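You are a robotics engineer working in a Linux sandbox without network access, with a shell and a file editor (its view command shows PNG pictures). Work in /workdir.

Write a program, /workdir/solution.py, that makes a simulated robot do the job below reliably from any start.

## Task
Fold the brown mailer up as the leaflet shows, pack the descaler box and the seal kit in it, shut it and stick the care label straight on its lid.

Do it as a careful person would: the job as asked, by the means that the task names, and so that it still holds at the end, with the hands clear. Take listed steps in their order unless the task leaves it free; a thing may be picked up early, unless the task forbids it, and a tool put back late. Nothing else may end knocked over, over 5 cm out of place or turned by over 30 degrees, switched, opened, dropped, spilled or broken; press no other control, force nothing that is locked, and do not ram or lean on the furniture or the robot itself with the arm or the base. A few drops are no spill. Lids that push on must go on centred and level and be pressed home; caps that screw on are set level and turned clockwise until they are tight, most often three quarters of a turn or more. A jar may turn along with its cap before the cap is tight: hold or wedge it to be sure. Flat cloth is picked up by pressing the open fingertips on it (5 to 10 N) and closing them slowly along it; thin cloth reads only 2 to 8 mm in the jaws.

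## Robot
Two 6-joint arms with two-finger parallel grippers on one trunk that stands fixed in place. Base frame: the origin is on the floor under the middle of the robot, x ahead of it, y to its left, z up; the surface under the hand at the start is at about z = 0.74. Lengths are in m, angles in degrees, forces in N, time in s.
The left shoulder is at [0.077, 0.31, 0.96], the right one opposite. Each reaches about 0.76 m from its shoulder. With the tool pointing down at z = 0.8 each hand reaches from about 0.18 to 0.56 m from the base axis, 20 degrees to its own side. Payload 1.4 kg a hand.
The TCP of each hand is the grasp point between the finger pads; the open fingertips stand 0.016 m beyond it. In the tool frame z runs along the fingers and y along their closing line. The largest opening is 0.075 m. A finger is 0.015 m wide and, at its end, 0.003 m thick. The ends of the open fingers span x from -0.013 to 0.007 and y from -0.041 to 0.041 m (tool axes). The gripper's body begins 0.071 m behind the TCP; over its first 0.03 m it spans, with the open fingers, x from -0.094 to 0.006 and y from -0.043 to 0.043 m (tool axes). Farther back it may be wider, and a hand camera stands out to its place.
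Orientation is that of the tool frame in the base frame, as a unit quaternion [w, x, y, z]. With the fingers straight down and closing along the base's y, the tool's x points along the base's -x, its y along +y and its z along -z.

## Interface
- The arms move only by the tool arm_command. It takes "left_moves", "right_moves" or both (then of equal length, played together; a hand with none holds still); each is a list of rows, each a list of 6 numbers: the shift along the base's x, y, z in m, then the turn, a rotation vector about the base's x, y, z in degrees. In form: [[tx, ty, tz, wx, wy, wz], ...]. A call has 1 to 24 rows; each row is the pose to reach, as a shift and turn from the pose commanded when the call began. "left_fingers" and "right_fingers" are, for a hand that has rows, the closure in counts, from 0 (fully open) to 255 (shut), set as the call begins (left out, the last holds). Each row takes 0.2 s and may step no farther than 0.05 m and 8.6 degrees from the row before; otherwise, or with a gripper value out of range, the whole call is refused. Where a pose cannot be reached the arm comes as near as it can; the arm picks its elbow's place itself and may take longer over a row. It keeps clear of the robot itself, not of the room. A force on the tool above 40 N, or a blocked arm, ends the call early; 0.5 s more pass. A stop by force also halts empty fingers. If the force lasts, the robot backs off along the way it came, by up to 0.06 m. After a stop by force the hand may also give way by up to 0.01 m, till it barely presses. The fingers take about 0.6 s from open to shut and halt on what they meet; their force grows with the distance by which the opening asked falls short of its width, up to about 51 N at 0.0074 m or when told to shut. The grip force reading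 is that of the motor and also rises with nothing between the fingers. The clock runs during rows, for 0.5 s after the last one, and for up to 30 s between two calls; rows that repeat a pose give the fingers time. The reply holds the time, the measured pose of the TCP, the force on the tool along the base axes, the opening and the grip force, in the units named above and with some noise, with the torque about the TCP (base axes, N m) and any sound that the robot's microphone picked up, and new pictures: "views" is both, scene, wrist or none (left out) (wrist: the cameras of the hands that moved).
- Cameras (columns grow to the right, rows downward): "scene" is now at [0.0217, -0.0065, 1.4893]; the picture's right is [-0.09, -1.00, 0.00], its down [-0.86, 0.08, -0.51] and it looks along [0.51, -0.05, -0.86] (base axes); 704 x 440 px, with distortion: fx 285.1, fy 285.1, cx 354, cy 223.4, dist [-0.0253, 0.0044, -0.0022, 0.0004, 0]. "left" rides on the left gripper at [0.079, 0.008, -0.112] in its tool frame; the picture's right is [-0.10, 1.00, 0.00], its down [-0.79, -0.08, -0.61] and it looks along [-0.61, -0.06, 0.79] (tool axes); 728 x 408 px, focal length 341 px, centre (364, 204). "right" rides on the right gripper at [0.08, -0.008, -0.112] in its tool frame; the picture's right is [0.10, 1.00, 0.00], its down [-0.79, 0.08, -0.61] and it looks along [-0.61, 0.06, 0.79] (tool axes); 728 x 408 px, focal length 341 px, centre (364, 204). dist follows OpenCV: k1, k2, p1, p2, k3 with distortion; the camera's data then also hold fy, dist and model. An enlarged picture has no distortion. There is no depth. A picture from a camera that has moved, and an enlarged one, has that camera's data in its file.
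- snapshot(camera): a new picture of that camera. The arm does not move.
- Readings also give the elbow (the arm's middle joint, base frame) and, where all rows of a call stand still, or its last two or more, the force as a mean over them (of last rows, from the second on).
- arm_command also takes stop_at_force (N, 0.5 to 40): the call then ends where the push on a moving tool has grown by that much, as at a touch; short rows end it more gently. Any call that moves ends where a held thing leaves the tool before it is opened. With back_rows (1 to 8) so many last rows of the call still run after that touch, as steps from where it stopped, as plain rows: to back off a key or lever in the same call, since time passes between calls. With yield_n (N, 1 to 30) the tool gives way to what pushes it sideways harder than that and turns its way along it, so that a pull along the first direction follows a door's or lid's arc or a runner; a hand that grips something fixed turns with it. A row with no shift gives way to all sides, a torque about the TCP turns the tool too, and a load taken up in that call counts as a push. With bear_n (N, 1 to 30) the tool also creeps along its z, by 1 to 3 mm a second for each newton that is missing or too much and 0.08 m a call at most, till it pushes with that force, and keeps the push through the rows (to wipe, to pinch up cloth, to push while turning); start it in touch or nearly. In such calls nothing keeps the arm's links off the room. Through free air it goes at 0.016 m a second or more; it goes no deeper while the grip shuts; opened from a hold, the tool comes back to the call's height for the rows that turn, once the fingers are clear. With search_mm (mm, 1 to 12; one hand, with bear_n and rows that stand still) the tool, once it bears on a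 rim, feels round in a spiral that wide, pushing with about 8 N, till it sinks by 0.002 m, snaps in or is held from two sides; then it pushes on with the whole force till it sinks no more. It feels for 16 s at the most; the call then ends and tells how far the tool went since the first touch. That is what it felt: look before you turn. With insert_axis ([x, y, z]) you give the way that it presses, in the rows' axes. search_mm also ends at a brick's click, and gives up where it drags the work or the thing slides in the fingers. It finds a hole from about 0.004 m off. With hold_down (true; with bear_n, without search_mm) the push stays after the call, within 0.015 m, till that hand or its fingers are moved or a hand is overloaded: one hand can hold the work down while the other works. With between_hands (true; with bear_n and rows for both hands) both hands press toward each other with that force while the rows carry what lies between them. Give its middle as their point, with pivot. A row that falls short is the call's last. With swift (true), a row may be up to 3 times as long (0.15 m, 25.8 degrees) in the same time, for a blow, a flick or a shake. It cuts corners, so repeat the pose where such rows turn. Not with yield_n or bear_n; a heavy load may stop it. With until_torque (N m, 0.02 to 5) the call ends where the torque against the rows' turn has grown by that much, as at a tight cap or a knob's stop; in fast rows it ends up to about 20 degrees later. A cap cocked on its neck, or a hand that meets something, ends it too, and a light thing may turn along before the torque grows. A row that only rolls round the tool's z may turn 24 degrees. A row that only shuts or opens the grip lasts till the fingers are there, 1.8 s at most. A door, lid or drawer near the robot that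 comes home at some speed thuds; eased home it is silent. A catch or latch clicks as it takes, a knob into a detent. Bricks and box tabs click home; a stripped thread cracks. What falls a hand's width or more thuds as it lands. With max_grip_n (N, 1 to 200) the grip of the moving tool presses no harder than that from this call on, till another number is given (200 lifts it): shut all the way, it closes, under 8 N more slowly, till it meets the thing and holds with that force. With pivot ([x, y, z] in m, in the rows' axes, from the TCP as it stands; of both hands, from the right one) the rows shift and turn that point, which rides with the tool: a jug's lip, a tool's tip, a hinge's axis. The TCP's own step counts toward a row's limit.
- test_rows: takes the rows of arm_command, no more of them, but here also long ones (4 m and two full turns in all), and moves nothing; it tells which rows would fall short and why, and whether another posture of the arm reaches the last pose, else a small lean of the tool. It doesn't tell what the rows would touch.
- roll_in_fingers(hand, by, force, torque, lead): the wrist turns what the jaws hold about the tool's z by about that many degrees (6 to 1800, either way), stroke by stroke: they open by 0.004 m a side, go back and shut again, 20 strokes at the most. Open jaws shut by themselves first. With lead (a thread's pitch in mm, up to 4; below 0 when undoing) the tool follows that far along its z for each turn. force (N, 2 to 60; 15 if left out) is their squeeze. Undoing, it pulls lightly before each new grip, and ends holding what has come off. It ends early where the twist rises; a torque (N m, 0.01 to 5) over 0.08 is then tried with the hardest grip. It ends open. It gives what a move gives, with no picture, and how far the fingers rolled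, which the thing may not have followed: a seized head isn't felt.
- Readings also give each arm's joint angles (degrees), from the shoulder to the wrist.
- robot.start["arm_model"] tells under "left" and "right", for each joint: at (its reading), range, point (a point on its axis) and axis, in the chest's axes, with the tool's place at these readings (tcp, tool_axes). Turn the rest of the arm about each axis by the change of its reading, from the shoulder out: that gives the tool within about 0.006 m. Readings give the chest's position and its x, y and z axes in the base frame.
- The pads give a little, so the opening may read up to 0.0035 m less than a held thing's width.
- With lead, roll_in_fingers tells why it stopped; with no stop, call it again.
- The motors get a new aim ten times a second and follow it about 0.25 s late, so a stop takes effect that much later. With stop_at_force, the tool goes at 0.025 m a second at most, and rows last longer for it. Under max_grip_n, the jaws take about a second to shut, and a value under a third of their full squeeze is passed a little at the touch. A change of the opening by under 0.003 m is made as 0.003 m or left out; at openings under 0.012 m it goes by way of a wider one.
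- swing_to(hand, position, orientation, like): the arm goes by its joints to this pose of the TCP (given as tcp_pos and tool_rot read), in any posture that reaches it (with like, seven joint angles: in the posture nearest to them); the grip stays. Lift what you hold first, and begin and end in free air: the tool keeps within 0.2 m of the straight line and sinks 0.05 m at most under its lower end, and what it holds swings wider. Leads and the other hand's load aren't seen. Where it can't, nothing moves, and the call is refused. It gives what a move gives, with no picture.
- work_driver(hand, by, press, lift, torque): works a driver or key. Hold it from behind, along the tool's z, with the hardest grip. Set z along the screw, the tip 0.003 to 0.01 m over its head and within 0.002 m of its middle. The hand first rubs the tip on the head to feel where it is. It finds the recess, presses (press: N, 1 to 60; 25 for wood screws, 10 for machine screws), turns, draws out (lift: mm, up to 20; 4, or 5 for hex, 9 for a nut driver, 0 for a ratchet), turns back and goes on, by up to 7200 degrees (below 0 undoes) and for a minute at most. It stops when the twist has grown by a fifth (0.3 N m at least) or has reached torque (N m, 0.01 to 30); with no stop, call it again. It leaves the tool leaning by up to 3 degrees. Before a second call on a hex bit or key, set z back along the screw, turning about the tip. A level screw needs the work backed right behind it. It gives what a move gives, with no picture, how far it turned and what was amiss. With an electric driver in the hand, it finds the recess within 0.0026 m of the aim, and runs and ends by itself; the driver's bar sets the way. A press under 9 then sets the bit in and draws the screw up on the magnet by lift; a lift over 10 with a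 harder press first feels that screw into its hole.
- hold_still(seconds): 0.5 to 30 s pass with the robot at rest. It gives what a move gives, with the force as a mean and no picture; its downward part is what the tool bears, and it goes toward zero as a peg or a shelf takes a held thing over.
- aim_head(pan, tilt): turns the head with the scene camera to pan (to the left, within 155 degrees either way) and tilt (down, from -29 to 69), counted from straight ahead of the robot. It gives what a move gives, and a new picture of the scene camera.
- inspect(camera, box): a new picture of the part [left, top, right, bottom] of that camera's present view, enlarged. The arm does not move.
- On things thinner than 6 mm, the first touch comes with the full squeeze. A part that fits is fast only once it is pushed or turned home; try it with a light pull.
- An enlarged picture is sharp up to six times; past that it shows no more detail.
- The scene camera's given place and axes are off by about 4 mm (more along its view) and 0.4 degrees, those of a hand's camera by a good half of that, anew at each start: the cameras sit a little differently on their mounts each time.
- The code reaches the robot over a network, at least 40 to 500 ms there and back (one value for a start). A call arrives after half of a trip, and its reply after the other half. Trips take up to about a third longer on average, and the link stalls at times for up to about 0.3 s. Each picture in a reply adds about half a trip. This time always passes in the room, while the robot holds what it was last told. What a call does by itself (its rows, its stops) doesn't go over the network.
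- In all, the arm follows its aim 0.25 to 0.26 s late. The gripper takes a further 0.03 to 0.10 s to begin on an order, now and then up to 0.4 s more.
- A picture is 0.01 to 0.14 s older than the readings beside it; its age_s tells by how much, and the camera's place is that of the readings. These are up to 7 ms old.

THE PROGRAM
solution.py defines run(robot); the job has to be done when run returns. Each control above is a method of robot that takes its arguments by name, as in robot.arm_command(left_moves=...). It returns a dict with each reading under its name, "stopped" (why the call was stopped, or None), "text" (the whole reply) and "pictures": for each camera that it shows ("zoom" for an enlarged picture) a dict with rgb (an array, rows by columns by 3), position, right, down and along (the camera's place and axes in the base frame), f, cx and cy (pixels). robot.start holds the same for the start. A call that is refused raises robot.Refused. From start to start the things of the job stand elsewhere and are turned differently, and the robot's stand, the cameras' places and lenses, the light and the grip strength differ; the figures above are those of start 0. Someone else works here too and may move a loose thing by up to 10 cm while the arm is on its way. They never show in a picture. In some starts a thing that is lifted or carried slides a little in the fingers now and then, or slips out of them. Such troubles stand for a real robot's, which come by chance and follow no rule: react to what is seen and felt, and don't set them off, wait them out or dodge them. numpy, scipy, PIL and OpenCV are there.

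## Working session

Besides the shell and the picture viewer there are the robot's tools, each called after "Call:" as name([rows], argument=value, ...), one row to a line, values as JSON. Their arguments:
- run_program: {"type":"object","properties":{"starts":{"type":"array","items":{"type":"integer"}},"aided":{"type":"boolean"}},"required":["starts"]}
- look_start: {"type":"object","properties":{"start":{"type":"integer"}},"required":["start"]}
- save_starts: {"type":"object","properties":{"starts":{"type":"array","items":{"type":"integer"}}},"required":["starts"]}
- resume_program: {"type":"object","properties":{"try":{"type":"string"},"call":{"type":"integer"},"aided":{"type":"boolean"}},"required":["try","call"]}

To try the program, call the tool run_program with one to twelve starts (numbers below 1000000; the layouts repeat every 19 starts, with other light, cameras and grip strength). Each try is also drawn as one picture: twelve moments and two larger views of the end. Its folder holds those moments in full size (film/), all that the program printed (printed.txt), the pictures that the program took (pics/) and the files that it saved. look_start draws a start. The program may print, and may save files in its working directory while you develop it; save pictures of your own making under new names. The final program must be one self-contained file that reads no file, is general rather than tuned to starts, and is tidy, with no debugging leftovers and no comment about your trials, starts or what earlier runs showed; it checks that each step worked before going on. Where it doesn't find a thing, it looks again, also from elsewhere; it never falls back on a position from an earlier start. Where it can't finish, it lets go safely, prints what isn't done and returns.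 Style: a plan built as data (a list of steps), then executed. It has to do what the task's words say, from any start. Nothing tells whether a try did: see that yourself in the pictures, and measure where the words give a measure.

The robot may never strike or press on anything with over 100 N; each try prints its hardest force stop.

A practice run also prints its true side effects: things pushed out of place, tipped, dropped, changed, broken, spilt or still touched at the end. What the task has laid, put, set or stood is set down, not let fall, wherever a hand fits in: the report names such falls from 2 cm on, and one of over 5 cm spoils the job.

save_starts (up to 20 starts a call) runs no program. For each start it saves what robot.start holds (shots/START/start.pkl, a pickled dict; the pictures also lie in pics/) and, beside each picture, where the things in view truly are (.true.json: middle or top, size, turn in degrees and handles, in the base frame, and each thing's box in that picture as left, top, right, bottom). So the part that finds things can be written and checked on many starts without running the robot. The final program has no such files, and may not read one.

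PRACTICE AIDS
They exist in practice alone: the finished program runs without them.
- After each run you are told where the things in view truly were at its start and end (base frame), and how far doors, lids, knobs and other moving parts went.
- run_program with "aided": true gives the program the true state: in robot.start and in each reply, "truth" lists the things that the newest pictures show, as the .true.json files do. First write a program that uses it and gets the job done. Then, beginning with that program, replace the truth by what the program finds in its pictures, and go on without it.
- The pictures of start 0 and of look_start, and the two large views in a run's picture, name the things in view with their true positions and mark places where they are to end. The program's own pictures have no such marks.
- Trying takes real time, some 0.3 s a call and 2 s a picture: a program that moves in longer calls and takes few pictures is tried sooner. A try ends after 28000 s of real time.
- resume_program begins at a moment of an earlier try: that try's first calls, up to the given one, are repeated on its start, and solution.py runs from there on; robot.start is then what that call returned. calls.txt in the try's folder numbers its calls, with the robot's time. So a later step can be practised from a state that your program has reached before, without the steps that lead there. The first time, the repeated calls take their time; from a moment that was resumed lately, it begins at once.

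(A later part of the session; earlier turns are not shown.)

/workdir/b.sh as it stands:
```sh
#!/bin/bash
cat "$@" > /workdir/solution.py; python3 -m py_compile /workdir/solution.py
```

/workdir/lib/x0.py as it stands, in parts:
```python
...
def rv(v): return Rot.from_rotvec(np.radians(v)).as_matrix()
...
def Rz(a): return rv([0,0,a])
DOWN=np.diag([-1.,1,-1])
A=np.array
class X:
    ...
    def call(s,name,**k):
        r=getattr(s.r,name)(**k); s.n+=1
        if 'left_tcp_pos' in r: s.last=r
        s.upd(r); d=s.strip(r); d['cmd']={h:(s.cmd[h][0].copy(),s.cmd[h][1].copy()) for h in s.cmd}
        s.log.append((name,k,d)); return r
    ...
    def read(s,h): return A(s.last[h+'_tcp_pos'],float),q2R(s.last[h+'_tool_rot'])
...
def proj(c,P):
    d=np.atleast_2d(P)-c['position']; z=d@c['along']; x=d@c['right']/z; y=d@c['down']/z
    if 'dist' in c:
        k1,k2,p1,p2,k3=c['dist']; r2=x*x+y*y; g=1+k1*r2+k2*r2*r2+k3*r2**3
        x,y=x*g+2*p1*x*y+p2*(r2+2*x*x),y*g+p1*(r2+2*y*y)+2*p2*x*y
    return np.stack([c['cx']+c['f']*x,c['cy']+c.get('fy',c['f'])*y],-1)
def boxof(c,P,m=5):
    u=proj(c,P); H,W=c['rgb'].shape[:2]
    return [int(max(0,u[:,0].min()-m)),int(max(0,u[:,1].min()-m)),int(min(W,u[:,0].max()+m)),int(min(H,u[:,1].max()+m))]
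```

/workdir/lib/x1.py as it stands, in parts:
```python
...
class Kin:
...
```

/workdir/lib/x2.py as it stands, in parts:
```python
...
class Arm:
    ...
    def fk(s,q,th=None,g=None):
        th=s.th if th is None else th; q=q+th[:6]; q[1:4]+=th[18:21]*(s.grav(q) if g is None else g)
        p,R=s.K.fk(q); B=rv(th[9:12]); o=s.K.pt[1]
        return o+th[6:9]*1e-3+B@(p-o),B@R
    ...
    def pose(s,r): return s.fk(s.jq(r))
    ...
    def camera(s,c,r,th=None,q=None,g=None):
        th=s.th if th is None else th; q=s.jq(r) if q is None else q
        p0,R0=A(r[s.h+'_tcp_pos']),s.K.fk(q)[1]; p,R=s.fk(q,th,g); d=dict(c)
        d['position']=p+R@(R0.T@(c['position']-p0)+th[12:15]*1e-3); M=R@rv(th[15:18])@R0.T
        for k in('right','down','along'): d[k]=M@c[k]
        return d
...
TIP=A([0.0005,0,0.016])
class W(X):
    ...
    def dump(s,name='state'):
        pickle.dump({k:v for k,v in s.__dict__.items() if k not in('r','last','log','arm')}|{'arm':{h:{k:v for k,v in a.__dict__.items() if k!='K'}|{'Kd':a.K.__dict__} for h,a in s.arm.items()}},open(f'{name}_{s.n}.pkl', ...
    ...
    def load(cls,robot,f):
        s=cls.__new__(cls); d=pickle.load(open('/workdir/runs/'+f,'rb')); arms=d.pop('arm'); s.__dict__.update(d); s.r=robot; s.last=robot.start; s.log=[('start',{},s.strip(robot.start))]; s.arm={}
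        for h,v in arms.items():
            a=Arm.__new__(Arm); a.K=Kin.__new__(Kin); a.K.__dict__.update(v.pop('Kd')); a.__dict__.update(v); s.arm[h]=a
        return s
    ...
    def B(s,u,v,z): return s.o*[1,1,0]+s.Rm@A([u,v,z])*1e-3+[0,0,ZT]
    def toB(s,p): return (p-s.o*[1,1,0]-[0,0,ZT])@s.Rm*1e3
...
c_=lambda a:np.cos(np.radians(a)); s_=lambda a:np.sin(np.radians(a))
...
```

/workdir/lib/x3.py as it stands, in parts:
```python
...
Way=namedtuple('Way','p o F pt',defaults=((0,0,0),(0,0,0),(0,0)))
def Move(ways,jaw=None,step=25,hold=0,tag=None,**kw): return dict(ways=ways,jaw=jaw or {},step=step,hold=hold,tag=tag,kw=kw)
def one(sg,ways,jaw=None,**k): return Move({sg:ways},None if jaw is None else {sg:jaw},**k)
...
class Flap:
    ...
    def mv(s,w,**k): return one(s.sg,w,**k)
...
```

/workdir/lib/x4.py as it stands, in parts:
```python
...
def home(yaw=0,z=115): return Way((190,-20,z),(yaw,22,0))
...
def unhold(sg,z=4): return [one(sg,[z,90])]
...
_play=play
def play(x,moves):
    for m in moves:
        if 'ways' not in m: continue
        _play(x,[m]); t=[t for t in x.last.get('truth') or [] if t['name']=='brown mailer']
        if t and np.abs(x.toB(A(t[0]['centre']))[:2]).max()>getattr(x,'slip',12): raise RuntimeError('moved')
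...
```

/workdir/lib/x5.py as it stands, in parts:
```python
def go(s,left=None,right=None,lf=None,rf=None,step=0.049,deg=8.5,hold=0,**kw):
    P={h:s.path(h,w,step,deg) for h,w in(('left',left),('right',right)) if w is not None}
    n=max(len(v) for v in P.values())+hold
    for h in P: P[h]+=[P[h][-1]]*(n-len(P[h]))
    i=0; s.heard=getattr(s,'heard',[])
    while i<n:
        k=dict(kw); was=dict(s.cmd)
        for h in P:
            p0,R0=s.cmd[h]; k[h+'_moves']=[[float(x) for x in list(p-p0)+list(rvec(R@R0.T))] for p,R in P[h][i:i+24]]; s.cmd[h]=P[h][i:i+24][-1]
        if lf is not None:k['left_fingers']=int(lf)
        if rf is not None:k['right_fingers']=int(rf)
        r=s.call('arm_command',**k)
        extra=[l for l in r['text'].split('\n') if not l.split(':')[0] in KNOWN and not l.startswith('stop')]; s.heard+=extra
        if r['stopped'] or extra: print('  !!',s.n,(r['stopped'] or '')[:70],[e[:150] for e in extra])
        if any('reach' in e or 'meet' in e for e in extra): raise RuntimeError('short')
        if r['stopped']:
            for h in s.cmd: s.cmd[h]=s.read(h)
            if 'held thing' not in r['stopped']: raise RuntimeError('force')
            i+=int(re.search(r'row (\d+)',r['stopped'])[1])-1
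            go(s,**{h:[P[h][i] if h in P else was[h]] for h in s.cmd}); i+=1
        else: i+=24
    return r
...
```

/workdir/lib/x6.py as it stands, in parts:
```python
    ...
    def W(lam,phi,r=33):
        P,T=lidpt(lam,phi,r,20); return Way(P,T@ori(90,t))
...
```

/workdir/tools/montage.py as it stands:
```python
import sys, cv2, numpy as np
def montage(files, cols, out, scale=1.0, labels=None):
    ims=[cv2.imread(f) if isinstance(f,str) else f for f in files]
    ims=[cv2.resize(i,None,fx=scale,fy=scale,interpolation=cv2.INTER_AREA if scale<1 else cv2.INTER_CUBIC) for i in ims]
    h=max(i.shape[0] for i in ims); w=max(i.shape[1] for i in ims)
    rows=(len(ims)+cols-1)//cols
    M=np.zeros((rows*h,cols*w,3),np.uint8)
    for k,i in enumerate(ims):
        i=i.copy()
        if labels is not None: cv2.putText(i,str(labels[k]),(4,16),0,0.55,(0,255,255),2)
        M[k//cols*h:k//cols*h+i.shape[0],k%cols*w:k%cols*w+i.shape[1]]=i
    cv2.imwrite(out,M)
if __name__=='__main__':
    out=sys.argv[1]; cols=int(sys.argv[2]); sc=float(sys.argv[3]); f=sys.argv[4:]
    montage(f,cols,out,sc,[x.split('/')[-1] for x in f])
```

View /workdir/scratch/m.png

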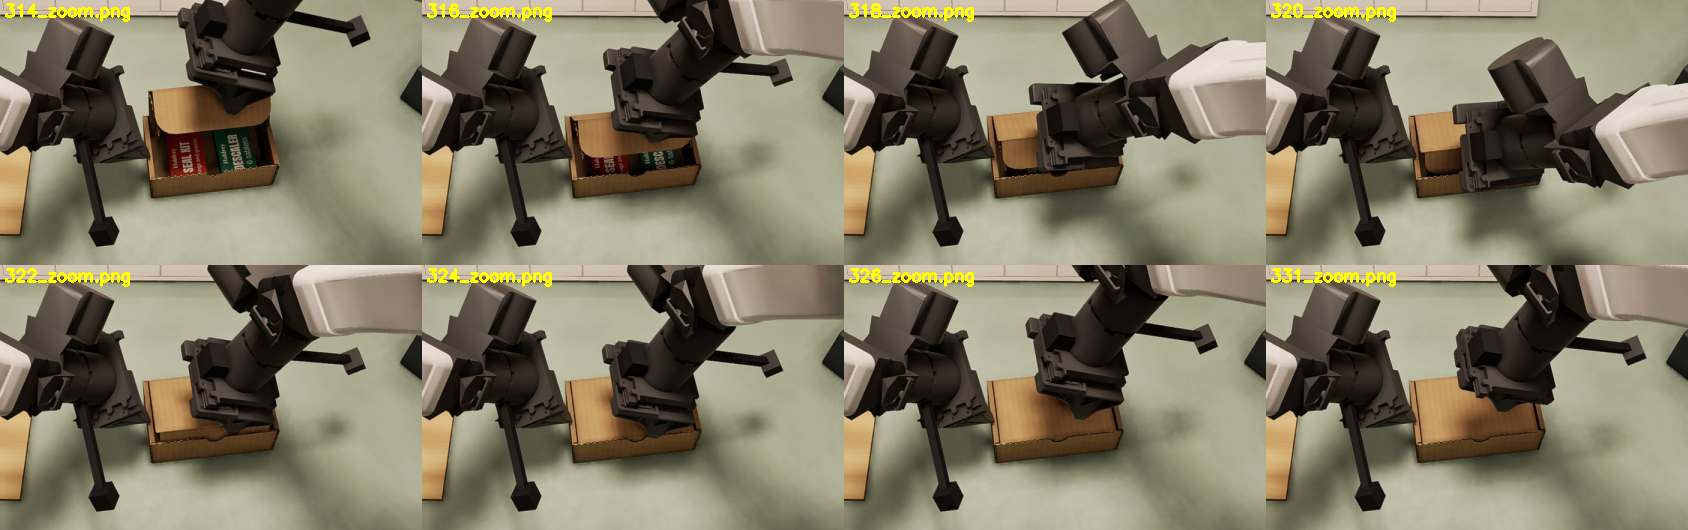

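```bash
cd /workdir && cat > exp/e36.py <<'E'
STATE='058_start14/seal_273.pkl'
def main(x):
    x.slip=14
    play(x,unhold(-1,62)+[Move({-1:[home()],1:[home(90)]})]); x.dump('free')
    t=x.truth.get('care label') or dict(centre=[0.389,-0.513,0.815],yaw=-55.); c=A(t['centre']); L=Rz(t['yaw'])
    x.mv(right=[([.25,-.25,.95],DOWN)])
    r=x.call('aim_head',pan=-50,tilt=55); cam=r['pictures']['scene']
    r=x.call('inspect',camera='scene',box=boxof(cam,[c+L@[a,b,z] for a in(-.07,.07) for b in(-.05,.11) for z in(-.075,0)])); print([t for t in r['truth'] if 'mailer' not in t['name']])
    for yaw,tl,d in((0,0,.09),(-70,-10,.09),(70,-10,.09)):
        R=L@Rz(90+yaw)@rv([0,tl,0])@DOWN; al=R@A([-.61,0,.79]); p=c-al*(d+.1)-R@A([.08,0,-.128]); print(p)
        x.mv(right=[(p,R)],views='wrist')
E
./b.sh lib/x[0-6].py exp/e36.py
```

```text
(no output)
```

Call:
resume_program(try="058_start14", call=273, aided=true)

```text
start 14: the program crashed; ended at 675 s after 3 calls; force stops 0; side effects: none; picture: runs/059_start14/film.png
truly, at the start (base frame, m): brown mailer middle [0.319, -0.082, 0.741], turned -91.0 degrees; descaler box middle [0.352, 0.183, 0.757], turned -109.0 degrees; brown mailer inside top [0.323, -0.082, 0.742], turned -91.0 degrees; seal kit middle [0.433, 0.159, 0.757], turned -104.0 degrees; care label middle [0.389, -0.513, 0.815], turned -55.0 degrees; brown mailer right inner wall middle [0.316, -0.253, 0.741], turned to -0.0 degrees (shut 90.0, open 0.0); brown mailer right wall top middle [0.316, -0.223, 0.741], turned to -0.0 degrees (shut 90.0, open 0.0); brown mailer right outer wall middle [0.317, -0.192, 0.741], turned to -0.0 degrees (shut 90.0, open 0.0); brown mailer right front ear middle [0.244, -0.178, 0.741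], turned to -0.0 degrees (shut 90.0, open 0.0); brown mailer right back ear middle [0.39, -0.181, 0.741], turned to 0.0 degrees (shut 90.0, open 0.0); trim ring middle [0.481, 0.39, 0.758], turned -90.0 degrees; trim ring middle [0.481, 0.32, 0.758], turned -90.0 degrees; brown mailer right lid wing middle [0.467, -0.178, 0.741], turned to 0.0 degrees (shut 90.0, open 0.0); brown mailer front wall middle [0.245, -0.08, 0.741], turned to 0.0 degrees (shut 90.0, open 0.0); brown mailer back wall middle [0.394, -0.083, 0.741], turned to -0.0 degrees (shut 90.0, open 0.0); panel dial middle [0.529, 0.39, 0.756], turned -90.0 degrees
truly, at the end (base frame, m): brown mailer middle [0.386, -0.106, 0.741], turned -90.0 degrees; descaler box middle [0.385, -0.144, 0.751], turned 1.0 degrees; seal kit middle [0.386, -0.077, 0.751], turned -1.0 degrees; care label middle [0.389, -0.513, 0.815], turned -55.0 degrees; brown mailer right wall top middle [0.386, -0.185, 0.799], turned to 90.1 degrees (shut 90.0, open 0.0); brown mailer left wall top middle [0.386, -0.027, 0.799], turned to 88.5 degrees (shut 90.0, open 0.0); brown mailer right outer wall middle [0.386, -0.187, 0.77], turned to 89.6 degrees (shut 90.0, open 0.0); brown mailer left outer wall middle [0.386, -0.025, 0.77], turned to 89.5 degrees (shut 90.0, open 0.0); brown mailer left front ear middle [0.36, -0.027, 0.768], turned to 89.7 degrees (shut 90.0, open 0.0); brown mailer right inner wall middle [0.386, -0.182, 0.771], turned to 89.1 degrees (shut 90.0, open 0.0); brown mailer right lid wing middle [0.386, -0.176, 0.776], turned to 98.0 degrees (shut 90.0, open 0.0); brown mailer left lid wing middle [0.387, -0.036, 0.776], turned to 98.0 degrees (shut 90.0, open 0.0); brown mailer right back ear middle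 [0.412, -0.185, 0.768], turned to 89.7 degrees (shut 90.0, open 0.0); care set board middle [0.401, 0.19, 0.744], turned -98.0 degrees; label feeder middle [0.438, -0.478, 0.777], turned -55.0 degrees; brown mailer lid middle [0.386, -0.106, 0.797], turned to 91.5 degrees (shut 90.0, open 0.0)
truly, parts that move: brown mailer right inner wall turns from 90 (shut) to 0 (open) degrees: -0 at the start, -0 to 89.1 on the way, 89.1 at the end; brown mailer right wall top turns from 90 (shut) to 0 (open) degrees: -0 at the start, -0 to 90.2 on the way, 90.1 at the end; brown mailer right outer wall turns from 90 (shut) to 0 (open) degrees: -0 at the start, -0 to 89.6 on the way, 89.6 at the end; brown mailer right front ear turns from 90 (shut) to 0 (open) degrees: -0 at the start, -0 to -0 on the way, -0 at the end; brown mailer right back ear turns from 90 (shut) to 0 (open) degrees: 0 at the start, 0 to 89.7 on the way, 89.7 at the end; brown mailer right lid wing turns from 90 (shut) to 0 (open) degrees: 0 at the start, 0 to 98.1 on the way, 98 at the end; brown mailer front wall turns from 90 (shut) to 0 (open) degrees: 0 at the start, 0 to 90.4 on the way, 89.3 at the end; brown mailer back wall turns from 90 (shut) to 0 (open) degrees: -0 at the start, -0 to 90.6 on the way, 90.6 at the end
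end call 275 real 3
Traceback (most recent call last):
  File "solution.py", line 312, in run
    try: main(x)
         ~~~~^^^
  File "solution.py", line 620, in main
    x.mv(right=[([.25,-.25,.95],DOWN)])
    ~~~~^^^^^^^^^^^^^^^^^^^^^^^^^^^^^^^
  File "solution.py", line 259, in mv
    r=s.go(left=C.get('left'),right=C.get('right'),lf=lf,rf=rf,step=0.049,deg=8.5,views=views,hold=hold,**kw)
  File "solution.py", line 520, in go
    r=s.call('arm_command',**k)
  File "solution.py", line 26, in call
    r=getattr(s.r,name)(**k); s.n+=1
Refused: views must be both, scene, wrist or none
```

```bash
cd /workdir && sed -i 's/        k=dict(kw); was=dict(s.cmd)/        k={a:b for a,b in kw.items() if b is not None}; was=dict(s.cmd)/' lib/x5.py && ./b.sh lib/x[0-6].py exp/e36.py
```

```text
(no output)
```

Call:
resume_program(try="058_start14", call=273, aided=true)

```text
start 14: the program ran to its end; ended at 695 s after 9 calls; force stops 0; side effects: none; picture: runs/060_start14/film.png
truly, at the start (base frame, m): brown mailer middle [0.319, -0.082, 0.741], turned -91.0 degrees; descaler box middle [0.352, 0.183, 0.757], turned -109.0 degrees; brown mailer inside top [0.323, -0.082, 0.742], turned -91.0 degrees; seal kit middle [0.433, 0.159, 0.757], turned -104.0 degrees; care label middle [0.389, -0.513, 0.815], turned -55.0 degrees; brown mailer right inner wall middle [0.316, -0.253, 0.741], turned to -0.0 degrees (shut 90.0, open 0.0); brown mailer right wall top middle [0.316, -0.223, 0.741], turned to -0.0 degrees (shut 90.0, open 0.0); brown mailer right outer wall middle [0.317, -0.192, 0.741], turned to -0.0 degrees (shut 90.0, open 0.0); brown mailer right front ear middle [0.244, -0.178, 0.741], turned to -0.0 degrees (shut 90.0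, open 0.0); brown mailer right back ear middle [0.39, -0.181, 0.741], turned to 0.0 degrees (shut 90.0, open 0.0); trim ring middle [0.481, 0.39, 0.758], turned -90.0 degrees; trim ring middle [0.481, 0.32, 0.758], turned -90.0 degrees; brown mailer right lid wing middle [0.467, -0.178, 0.741], turned to 0.0 degrees (shut 90.0, open 0.0); brown mailer front wall middle [0.245, -0.08, 0.741], turned to 0.0 degrees (shut 90.0, open 0.0); brown mailer back wall middle [0.394, -0.083, 0.741], turned to -0.0 degrees (shut 90.0, open 0.0); panel dial middle [0.529, 0.39, 0.756], turned -90.0 degrees
truly, at the end (base frame, m): care label middle [0.389, -0.513, 0.815], turned -55.0 degrees; label feeder middle [0.438, -0.478, 0.777], turned -55.0 degrees; brown mailer left wall top middle [0.386, -0.027, 0.799], turned to 88.5 degrees (shut 90.0, open 0.0); brown mailer left outer wall middle [0.386, -0.025, 0.77], turned to 89.5 degrees (shut 90.0, open 0.0); brown mailer left front ear middle [0.36, -0.027, 0.768], turned to 89.7 degrees (shut 90.0, open 0.0); brown mailer left inner wall middle [0.386, -0.03, 0.771], turned to 90.8 degrees (shut 90.0, open 0.0); care set board middle [0.401, 0.19, 0.744], turned -98.0 degrees; brown mailer lid middle [0.386, -0.106, 0.797], turned to 91.5 degrees (shut 90.0, open 0.0); brown mailer front wall middle [0.34, -0.106, 0.77], turned to 89.3 degrees (shut 90.0, open 0.0); brown mailer tuck flap middle [0.342, -0.106, 0.769], turned to 88.1 degrees (shut 90.0, open 0.0); brown mailer back wall middle [0.432, -0.106, 0.77], turned to 91.1 degrees (shut 90.0, open 0.0); trim ring middle [0.481, 0.32, 0.758], turned -90.0 degrees; brown mailer right wall top middle [0.386, -0.185, 0.799], turned to 90.1 degrees (shut 90.0, open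 0.0); brown mailer right inner wall middle [0.386, -0.182, 0.771], turned to 89.1 degrees (shut 90.0, open 0.0); brown mailer right outer wall middle [0.386, -0.187, 0.77], turned to 89.6 degrees (shut 90.0, open 0.0); panel dial middle [0.529, 0.32, 0.756], turned -90.0 degrees
truly, parts that move: brown mailer right inner wall turns from 90 (shut) to 0 (open) degrees: -0 at the start, -0 to 89.1 on the way, 89.1 at the end; brown mailer right wall top turns from 90 (shut) to 0 (open) degrees: -0 at the start, -0 to 90.1 on the way, 90.1 at the end; brown mailer right outer wall turns from 90 (shut) to 0 (open) degrees: -0 at the start, -0 to 89.6 on the way, 89.6 at the end; brown mailer right front ear turns from 90 (shut) to 0 (open) degrees: -0 at the start, -0 to -0 on the way, -0 at the end; brown mailer right back ear turns from 90 (shut) to 0 (open) degrees: 0 at the start, 0 to 0 on the way, 0 at the end; brown mailer right lid wing turns from 90 (shut) to 0 (open) degrees: 0 at the start, 0 to 98 on the way, 98 at the end; brown mailer front wall turns from 90 (shut) to 0 (open) degrees: 0 at the start, 0 to 89.3 on the way, 89.3 at the end; brown mailer back wall turns from 90 (shut) to 0 (open) degrees: -0 at the start, -0 to 91.1 on the way, 91.1 at the end
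[{'name': 'care label', 'centre': [0.389, -0.513, 0.815], 'size': [0.08, 0.046, 0.0], 'yaw': -55.0, 'tilt': 0, 'foot_top_z': [0.815, 0.816]}, {'name': 'care set board', 'centre': [0.401, 0.19, 0.744], 'size': [0.11, 0.17, 0.008], 'yaw': -98.0, 'tilt': 0, 'foot_top_z': [0.74, 0.748]}, {'name': 'trim ring', 'centre': [0.481, 0.32, 0.758], 'size': [0.04, 0.04, 0.006], 'yaw': -90.0, 'tilt': 0, 'foot_top_z': [0.755, 0.761]}, {'name': 'panel dial', 'centre': [0.529, 0.32, 0.756], 'size': [0.028, 0.028, 0.017], 'yaw': -90.0, 'tilt': 0, 'foot_top_z': [0.748, 0.765]}]
[ 0.3596 -0.5336  0.8371]
[ 0.3569 -0.4905  0.8305]
[ 0.3991 -0.5509  0.8305]
  IK fail right [439.   7. 106.] [ -36.   35.   88.   61.   80. -118.] 0.0022
  IK fail right [441.   9. 106.] [ -36.   36.   87.   62.   81. -118.] 0.0209
  IK fail right [443.  10. 106.] [ -36.   36.   86.   63.   81. -118.] 0.0394
  IK fail right [445.  12. 106.] [ -36.   37.   86.   64.   82. -118.] 0.0578
  IK fail right [447.  14. 106.] [ -36.   37.   85.   65.   82. -118.] 0.076
end call 282 real 15
```

```bash
cd /workdir && cat runs/060_start14/printed.txt | cut -c1-1500; ls runs/060_start14/pics; python3 tools/montage.py scratch/m.png 2 1 runs/060_start14/pics/*zoom*.png runs/060_start14/pics/*right.png
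```

```text
[{'name': 'care label', 'centre': [0.389, -0.513, 0.815], 'size': [0.08, 0.046, 0.0], 'yaw': -55.0, 'tilt': 0, 'foot_top_z': [0.815, 0.816]}, {'name': 'care set board', 'centre': [0.401, 0.19, 0.744], 'size': [0.11, 0.17, 0.008], 'yaw': -98.0, 'tilt': 0, 'foot_top_z': [0.74, 0.748]}, {'name': 'trim ring', 'centre': [0.481, 0.32, 0.758], 'size': [0.04, 0.04, 0.006], 'yaw': -90.0, 'tilt': 0, 'foot_top_z': [0.755, 0.761]}, {'name': 'panel dial', 'centre': [0.529, 0.32, 0.756], 'size': [0.028, 0.028, 0.017], 'yaw': -90.0, 'tilt': 0, 'foot_top_z': [0.748, 0.765]}]
[ 0.3596 -0.5336  0.8371]
[ 0.3569 -0.4905  0.8305]
[ 0.3991 -0.5509  0.8305]
  IK fail right [439.   7. 106.] [ -36.   35.   88.   61.   80. -118.] 0.0022
  IK fail right [441.   9. 106.] [ -36.   36.   87.   62.   81. -118.] 0.0209
  IK fail right [443.  10. 106.] [ -36.   36.   86.   63.   81. -118.] 0.0394
  IK fail right [445.  12. 106.] [ -36.   37.   86.   64.   82. -118.] 0.0578
  IK fail right [447.  14. 106.] [ -36.   37.   85.   65.   82. -118.] 0.076
end call 282 real 15
336_scene.json
336_scene.png
337_zoom.json
337_zoom.png
338_right.json
338_right.png
339_right.json
339_right.png
340_right.json
340_right.png
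341_right.json
341_right.png
```

View /workdir/scratch/m.png

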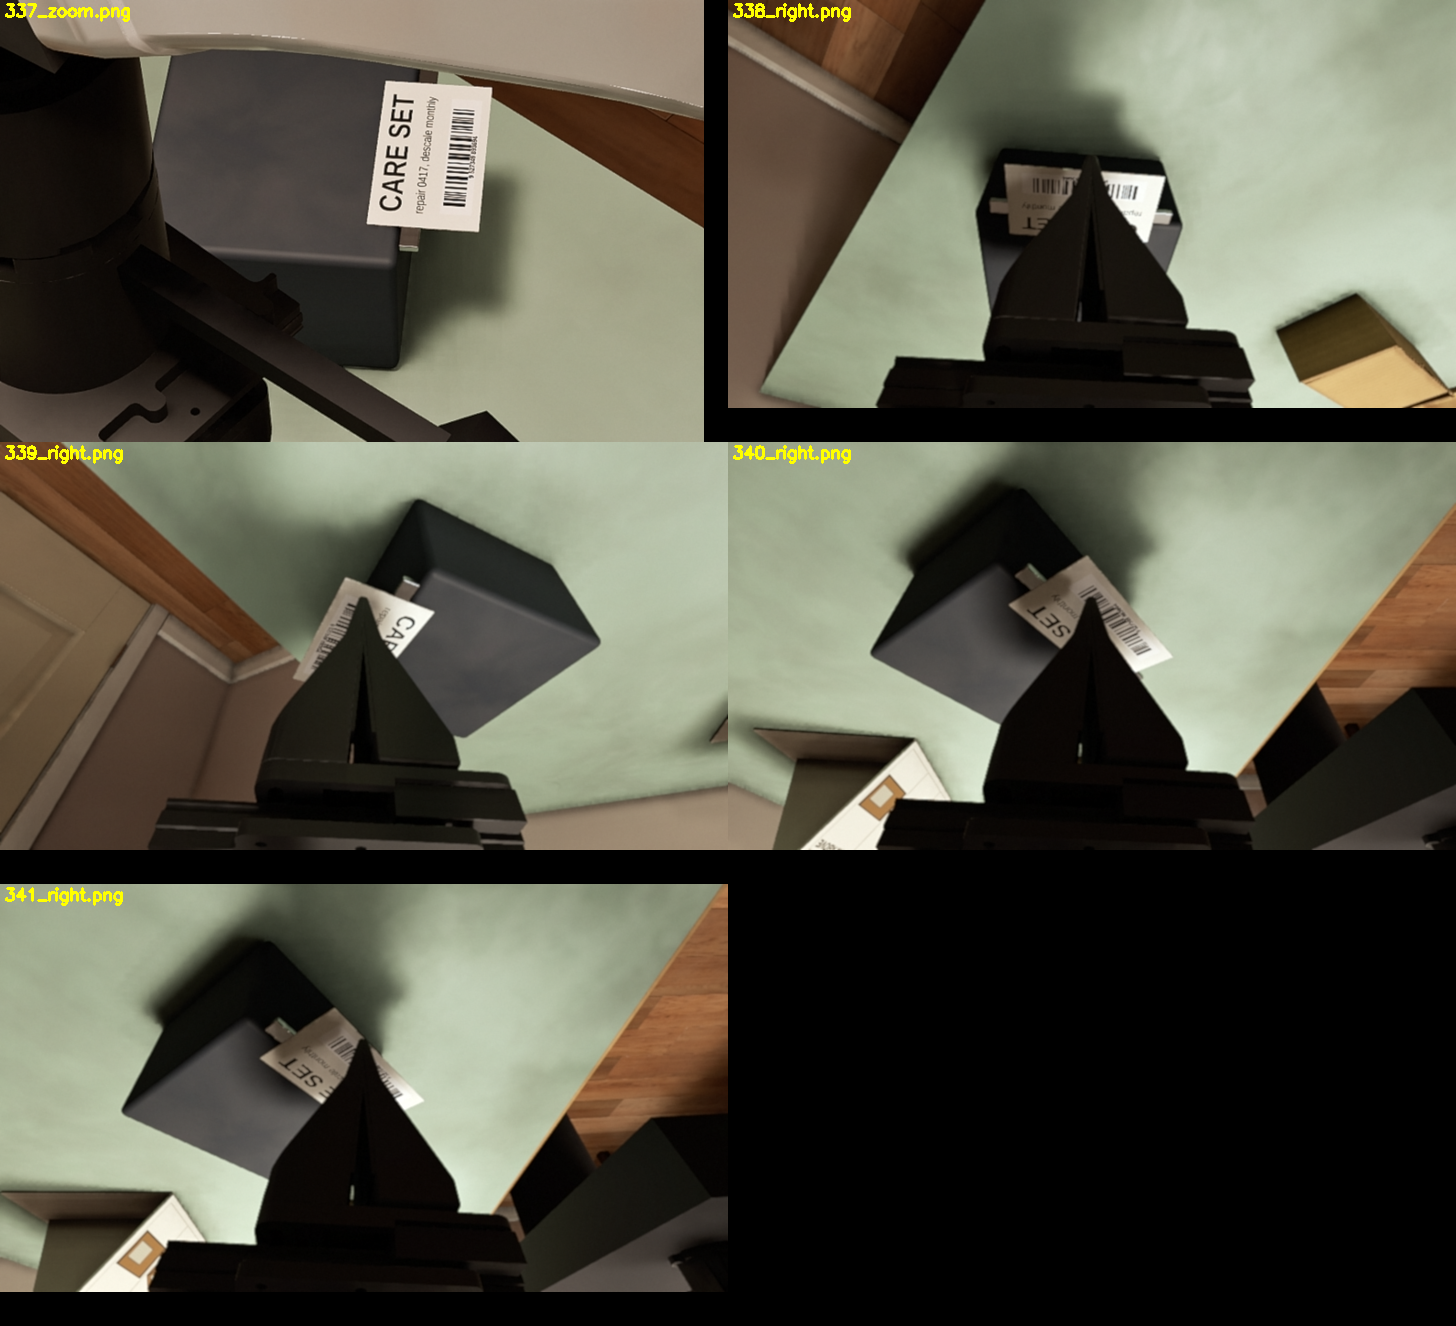

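```bash
cd /workdir && cat > scratch/lab_ik.py <<'E'
import sys,glob,json,pickle
src=''.join(open(f'/workdir/lib/x{i}.py').read() for i in range(7)); exec(src)
st=pickle.load(open('/workdir/shots/0/start.pkl','rb')); K=Kin(st['arm_model']['right'],A(st['chest position'])); print(K.lim.T)
def lab(az,t,roll):
    z=A([-s_(az)*c_(t),c_(az)*c_(t),-s_(t)]); xx=roll*A([c_(az),s_(az),0]); return np.c_[xx,np.cross(z,xx),z]
def ik(p,R):
    best=None
    for q0 in (K.q0,K.q0+[0,20,-20,-40,0,60],K.q0+[0,20,-20,-40,0,-100]):
        q,e=K.ik(p-R@TIP,R,q0,100)
        if e<1e-3: return q
L=[[t for t in json.load(open(glob.glob(f'/workdir/shots/{s}/pics/*scene.true.json')[0]))['things'] if t['name']=='care label'][0] for s in range(19)]
for az in(0,45,70,90,-45,-90):
  for t in(25,40):
    for roll in(1,-1):
        R=lab(az,t,roll); g=A([36*np.sign(az),-18,0])*1e-3; out=''
        for l in L:
            M=Rz(l['yaw']); q=ik(A(l['centre'])+M@g,M@R)
            if q is None: out+='X'; continue
            p,Rr=K.fk(q); xs=min((p+Rr@A([a,b,c]))[0] for a in(-.094,.006) for b in(-.043,.043) for c in(-.071,-.1))
            out+='g' if xs<.17 else '.'
        qs=[ik(A([.38,y,.8])+Rz(-90)@g,Rz(-90)@R) for y in(-.1,0,.08)]
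        print(az,t,roll,out,[None if q is None else q.round().astype(int).tolist() for q in qs[::2]])
E
python3 scratch/lab_ik.py
```

```text
[[-148.  -88.    2.  -88.    2. -118.]
 [ 173.  118.  175.   88.  178.  118.]]
0 25 1 X.X....X..XX..X...X [[61, 36, 146, -48, 142, -53], [72, 53, 97, -3, 150, -37]]
0 25 -1 gXg................ [[49, 37, 164, -76, 133, 116], None]
0 40 1 X.X....X...X..X...X [[56, 25, 140, -18, 130, -46], [69, 49, 90, 18, 136, -31]]
0 40 -1 g.................. [None, None]
45 25 1 XXXX..XXXXXXXXXXXXX [None, [59, 41, 143, -69, 103, -84]]
45 25 -1 ..............X...X [[4, 39, 162, -79, 54, 70], [42, 41, 145, -72, 87, 89]]
45 40 1 XXXX..XXXXXXXXXXXX. [[29, 16, 167, -52, 78, -100], [58, 30, 136, -35, 100, -81]]
45 40 -1 ..............X...X [[8, 19, 156, -39, 63, 64], [42, 29, 138, -37, 88, 88]]
70 25 1 gXgXXXXXXXX.XXXXXXX [None, [45, 40, 146, -69, 67, -101]]
70 25 -1 ...X...XX.X.XXXXX.X [[-1, 34, 142, -30, 31, 39], [31, 42, 134, -56, 55, 71]]
70 40 1 XXXXXXXXXXXXXXXXXXX [None, [47, 28, 139, -35, 73, -105]]
70 40 -1 ...X...XX...XXXXX.X [[3, 25, 137, -7, 45, 34], [34, 33, 127, -24, 63, 65]]
90 25 1 XXXXXXXXXXXXXXXXXXX [None, None]
90 25 -1 XXXX..XXXXXXXXXXXXX [[0, 43, 115, 23, 25, -1], [27, 45, 117, -27, 36, 51]]
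90 40 1 .X.XXXXXXXX.XXXXXXX [None, None]
90 40 -1 ...X...XXXX.XXXXX.X [[4, 35, 116, 24, 40, 6], [31, 40, 110, -1, 49, 43]]
-45 25 1 .......X...g......X [[61, 66, 69, 76, 151, 33], None]
-45 25 -1 XXX.XXXX.X.X.....Xg [None, None]
-45 40 1 ..................X [[57, 54, 79, 61, 138, 19], None]
-45 40 -1 XXXXXXXX.X.X.....Xg [None, None]
-90 25 1 .X.XXXX..X.......X. [None, None]
-90 25 -1 XXXXXXXXXXXXXXXXXXX [None, None]
-90 40 1 ....XXX..X......... [None, None]
-90 40 -1 XXXXXXXXXXXXXX.XXXX [None, None]
```

```bash
cd /workdir && cat > exp/e37.py <<'E'
STATE='060_start14/free_275.pkl'
def lab(x,tag):
    t=[t for t in x.last.get('truth') or [] if t['name']=='care label']
    print('   ',tag,[(x.toB(A(k['centre'])).round(0),k['yaw'],k['tilt'],k['size'],k['foot_top_z']) for k in t],x.last['right_grip_width'],x.last['right_wrist_force'])
def main(x):
    bo,bR=x.o,x.Rm
    x.o=A([0.389,-0.513,.7408]); x.Rm=Rz(-55); t=28; o=(-90,0,t-90)
    _play(x,[one(1,[Way((-80,-40,190),(-30,0,-10)),Way((-20,-45,150),(-90,0,-30)),Way((0,-45,95),o),Way((0,-38,76),o)],20,views='wrist',tag='pre')])
    r=x.call('aim_head',pan=-55,tilt=55); cam=r['pictures']['scene']
    def z(tag,c=(0,0,75),m=60):
        x.call('inspect',camera='scene',box=boxof(cam,[x.B(c[0]+a,c[1]+b,c[2]) for a in(-m,m) for b in(-m,m)])); x.last['truth']=x.log[-1][2]['truth']; lab(x,tag)
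    z('pre'); x.dump('pre')
    _play(x,[one(1,[Way((0,-15,74),o)],step=6,views='wrist',tag='in')]); z('in')
    _play(x,[one(1,[Way((0,-15,75),o)],0,hold=4,views='wrist',tag='shut')]); z('shut')
    _play(x,[one(1,[Way((0,-16,83),o)],step=4,views='wrist',tag='up8')]); z('up8')
    _play(x,[one(1,[Way((0,-18,95),o)],step=4,views='wrist',tag='up20')]); z('up20')
    _play(x,[one(1,[Way((0,-30,125),o)],step=6,views='wrist',tag='up50')]); z('up50',(0,-10,110)); x.dump('held')
E
./b.sh lib/x[0-6].py exp/e37.py; ls runs/060_start14/*.pkl
```

```text
runs/060_start14/free_275.pkl
runs/060_start14/log.pkl
runs/060_start14/state_282.pkl
```

Call:
resume_program(try="060_start14", call=275, aided=true)

```text
start 14: the program ran to its end; ended at 693 s after 14 calls; force stops 0; side effects: none; picture: runs/061_start14/film.png
truly, at the start (base frame, m): brown mailer middle [0.319, -0.082, 0.741], turned -91.0 degrees; descaler box middle [0.352, 0.183, 0.757], turned -109.0 degrees; brown mailer inside top [0.323, -0.082, 0.742], turned -91.0 degrees; seal kit middle [0.433, 0.159, 0.757], turned -104.0 degrees; care label middle [0.389, -0.513, 0.815], turned -55.0 degrees; brown mailer right inner wall middle [0.316, -0.253, 0.741], turned to -0.0 degrees (shut 90.0, open 0.0); brown mailer right wall top middle [0.316, -0.223, 0.741], turned to -0.0 degrees (shut 90.0, open 0.0); brown mailer right outer wall middle [0.317, -0.192, 0.741], turned to -0.0 degrees (shut 90.0, open 0.0); brown mailer right front ear middle [0.244, -0.178, 0.741], turned to -0.0 degrees (shut 90.0, open 0.0); brown mailer right back ear middle [0.39, -0.181, 0.741], turned to 0.0 degrees (shut 90.0, open 0.0); trim ring middle [0.481, 0.39, 0.758], turned -90.0 degrees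; trim ring middle [0.481, 0.32, 0.758], turned -90.0 degrees; brown mailer right lid wing middle [0.467, -0.178, 0.741], turned to 0.0 degrees (shut 90.0, open 0.0); brown mailer front wall middle [0.245, -0.08, 0.741], turned to 0.0 degrees (shut 90.0, open 0.0); brown mailer back wall middle [0.394, -0.083, 0.741], turned to -0.0 degrees (shut 90.0, open 0.0); panel dial middle [0.529, 0.39, 0.756], turned -90.0 degrees
truly, at the end (base frame, m): care label middle [0.389, -0.512, 0.815], turned -54.0 degrees; brown mailer left wall top middle [0.386, -0.027, 0.799], turned to 88.5 degrees (shut 90.0, open 0.0); label feeder middle [0.438, -0.478, 0.777], turned -55.0 degrees; brown mailer left outer wall middle [0.386, -0.025, 0.77], turned to 89.5 degrees (shut 90.0, open 0.0); brown mailer left front ear middle [0.36, -0.027, 0.768], turned to 89.7 degrees (shut 90.0, open 0.0); brown mailer left inner wall middle [0.386, -0.03, 0.771], turned to 90.8 degrees (shut 90.0, open 0.0); care set board middle [0.401, 0.19, 0.744], turned -98.0 degrees; brown mailer lid middle [0.386, -0.106, 0.797], turned to 91.5 degrees (shut 90.0, open 0.0); brown mailer front wall middle [0.34, -0.106, 0.77], turned to 89.3 degrees (shut 90.0, open 0.0); brown mailer tuck flap middle [0.342, -0.106, 0.769], turned to 88.1 degrees (shut 90.0, open 0.0); brown mailer back wall middle [0.432, -0.106, 0.77], turned to 91.1 degrees (shut 90.0, open 0.0); brown mailer right wall top middle [0.386, -0.185, 0.799], turned to 90.1 degrees (shut 90.0, open 0.0); brown mailer right inner wall middle [0.386, -0.182, 0.771], turned to 89.1 degrees (shut 90.0, open 0.0); brown mailer right outer wall middle [0.386, -0.187, 0.77], turned to 89.6 degrees (shut 90.0, open 0.0); panel dial rack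 middle [0.521, 0.355, 0.749], turned -90.0 degrees; mailer leaflet middle [0.741, -0.046, 0.873], turned -98.0 degrees
truly, parts that move: brown mailer right inner wall turns from 90 (shut) to 0 (open) degrees: -0 at the start, -0 to 89.1 on the way, 89.1 at the end; brown mailer right wall top turns from 90 (shut) to 0 (open) degrees: -0 at the start, -0 to 90.1 on the way, 90.1 at the end; brown mailer right outer wall turns from 90 (shut) to 0 (open) degrees: -0 at the start, -0 to 89.6 on the way, 89.6 at the end; brown mailer right front ear turns from 90 (shut) to 0 (open) degrees: -0 at the start, -0 to -0 on the way, -0 at the end; brown mailer right back ear turns from 90 (shut) to 0 (open) degrees: 0 at the start, 0 to 0 on the way, 0 at the end; brown mailer right lid wing turns from 90 (shut) to 0 (open) degrees: 0 at the start, 0 to 98 on the way, 98 at the end; brown mailer front wall turns from 90 (shut) to 0 (open) degrees: 0 at the start, 0 to 89.3 on the way, 89.3 at the end; brown mailer back wall turns from 90 (shut) to 0 (open) degrees: -0 at the start, -0 to 91.1 on the way, 91.1 at the end
#277 pre r[  0 -39  76]e[ 0 -1  0] 
    pre [(array([ 0.,  0., 75.]), -55.0, 0, [0.08, 0.046, 0.0], [0.815, 0.816])] 0.02 [-0.4, 0.7, 0.9]
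#280 in r[  1 -15  74]e[1 0 0] 
    in [(array([ 0.,  0., 75.]), -55.0, 0, [0.08, 0.046, 0.0], [0.815, 0.816])] 0.02 [-0.2, -2.9, -1.0]
#282 shut r[  1 -17  80]e[ 1 -2  5] 
    shut [(array([-1.,  1., 75.]), -54.0, 6, [0.08, 0.046, 0.0], [0.812, 0.818])] 0.0 [-1.2, -1.2, 1.3]
#284 up8 r[  0 -17  83]e[ 0 -1  0] 
    up8 [(array([-1.,  1., 75.]), -54.0, 6, [0.08, 0.046, 0.0], [0.812, 0.818])] 0.0 [-0.1, 0.7, -0.4]
#286 up20 r[  1 -19  96]e[ 1 -1  1] 
    up20 [(array([-1.,  1., 75.]), -54.0, 6, [0.08, 0.046, 0.0], [0.812, 0.818])] 0.0 [1.0, -1.7, -1.4]
#288 up50 r[  0 -30 125]e[0 0 0] 
    up50 [(array([-1.,  1., 75.]), -54.0, 6, [0.08, 0.046, 0.0], [0.812, 0.818])] 0.0 [-0.3, 4.1, -1.3]
end call 289 real 16
```

```bash
cd /workdir && cat runs/061_start14/printed.txt | cut -c1-250; python3 tools/montage.py scratch/m.png 4 0.6 $(ls runs/061_start14/pics/*.png | grep -v scene | tail -12)
```

```text
#277 pre r[  0 -39  76]e[ 0 -1  0] 
    pre [(array([ 0.,  0., 75.]), -55.0, 0, [0.08, 0.046, 0.0], [0.815, 0.816])] 0.02 [-0.4, 0.7, 0.9]
#280 in r[  1 -15  74]e[1 0 0] 
    in [(array([ 0.,  0., 75.]), -55.0, 0, [0.08, 0.046, 0.0], [0.815, 0.816])] 0.02 [-0.2, -2.9, -1.0]
#282 shut r[  1 -17  80]e[ 1 -2  5] 
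    shut [(array([-1.,  1., 75.]), -54.0, 6, [0.08, 0.046, 0.0], [0.812, 0.818])] 0.0 [-1.2, -1.2, 1.3]
#284 up8 r[  0 -17  83]e[ 0 -1  0] 
    up8 [(array([-1.,  1., 75.]), -54.0, 6, [0.08, 0.046, 0.0], [0.812, 0.818])] 0.0 [-0.1, 0.7, -0.4]
#286 up20 r[  1 -19  96]e[ 1 -1  1] 
    up20 [(array([-1.,  1., 75.]), -54.0, 6, [0.08, 0.046, 0.0], [0.812, 0.818])] 0.0 [1.0, -1.7, -1.4]
#288 up50 r[  0 -30 125]e[0 0 0] 
    up50 [(array([-1.,  1., 75.]), -54.0, 6, [0.08, 0.046, 0.0], [0.812, 0.818])] 0.0 [-0.3, 4.1, -1.3]
end call 289 real 16
```

View /workdir/scratch/m.png

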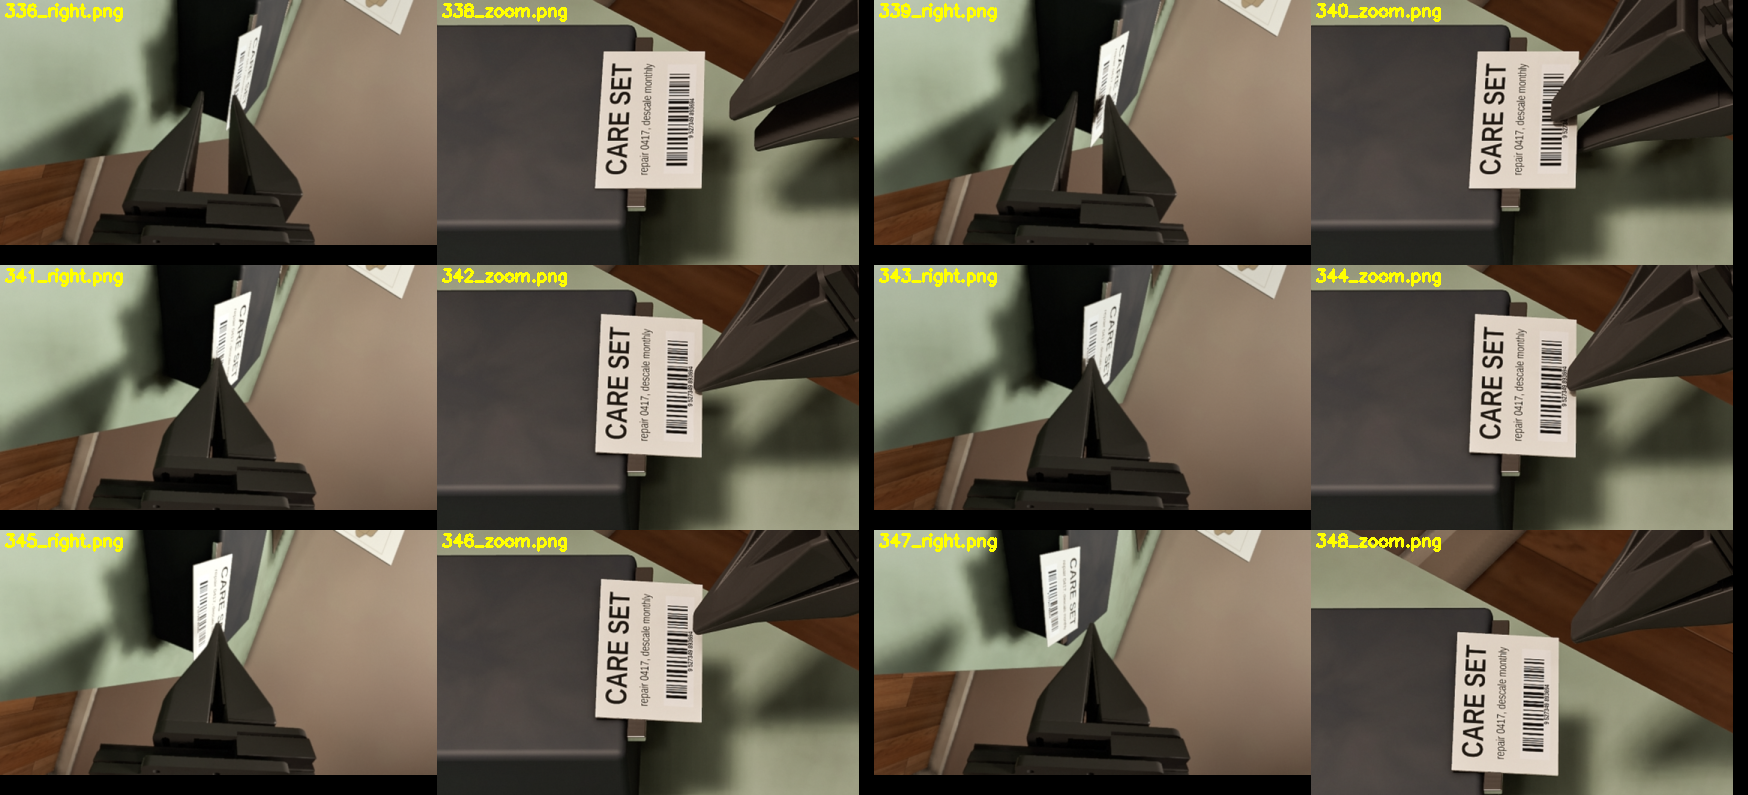

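```bash
cd /workdir && cat > scratch/p1.py <<'E'
import sys,glob,json,pickle
src=''.join(open(f'/workdir/lib/x{i}.py').read() for i in range(7)); exec(src)
log=pickle.load(open('/workdir/runs/061_start14/log.pkl','rb'))
class R_: start=dict(log[0][2])
x=W.load(R_,'061_start14/pre_279.pkl') if glob.glob('/workdir/runs/061_start14/pre_279.pkl') else W.load(R_,'061_start14/'+glob.glob('/workdir/runs/061_start14/pre_*.pkl')[0].split('/')[-1])
fs=sorted(glob.glob('/workdir/runs/061_start14/pics/*right.png'))[-6:]; rs=[r for n,k,r in log[1:] if 'right' in r['pictures']][-6:]
ims=[]
for f,r in list(zip(fs,rs))[:3]:
    c=x.arm['right'].camera(r['pictures']['right'],r); im=cv2.resize(cv2.imread(f),None,fx=3,fy=3,interpolation=cv2.INTER_CUBIC)
    u=proj(c,[x.B(a,b,75.3) for a,b in((-40,-23),(40,-23),(40,23),(-40,23))]); cv2.polylines(im,[(u*3).astype(np.int32)],True,(0,0,255),1)
    p,R=x.arm['right'].pose(r); w=r['right_grip_width']/2
    for s in(1,-1): cv2.polylines(im,[(proj(c,[p+R@A([a,s*w,b]) for a,b in((.007,-.03),(.0065,.016),(-.0055,.016))])*3).astype(np.int32)],False,(0,255,0),1)
    ims.append(im[50:750,800:1400]); print(r['right_joint angles'])
cv2.imwrite('/workdir/scratch/m.png',np.hstack(ims))
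E
python3 scratch/p1.py
```

```text
[-64.0, 51.8, 0.0, 88.3, 53.9, 28.4, -15.1]
[-60.7, 50.3, 0.0, 91.7, 46.3, 27.6, -8.6]
[-61.0, 49.3, 0.0, 91.7, 47.0, 27.8, -8.4]
```

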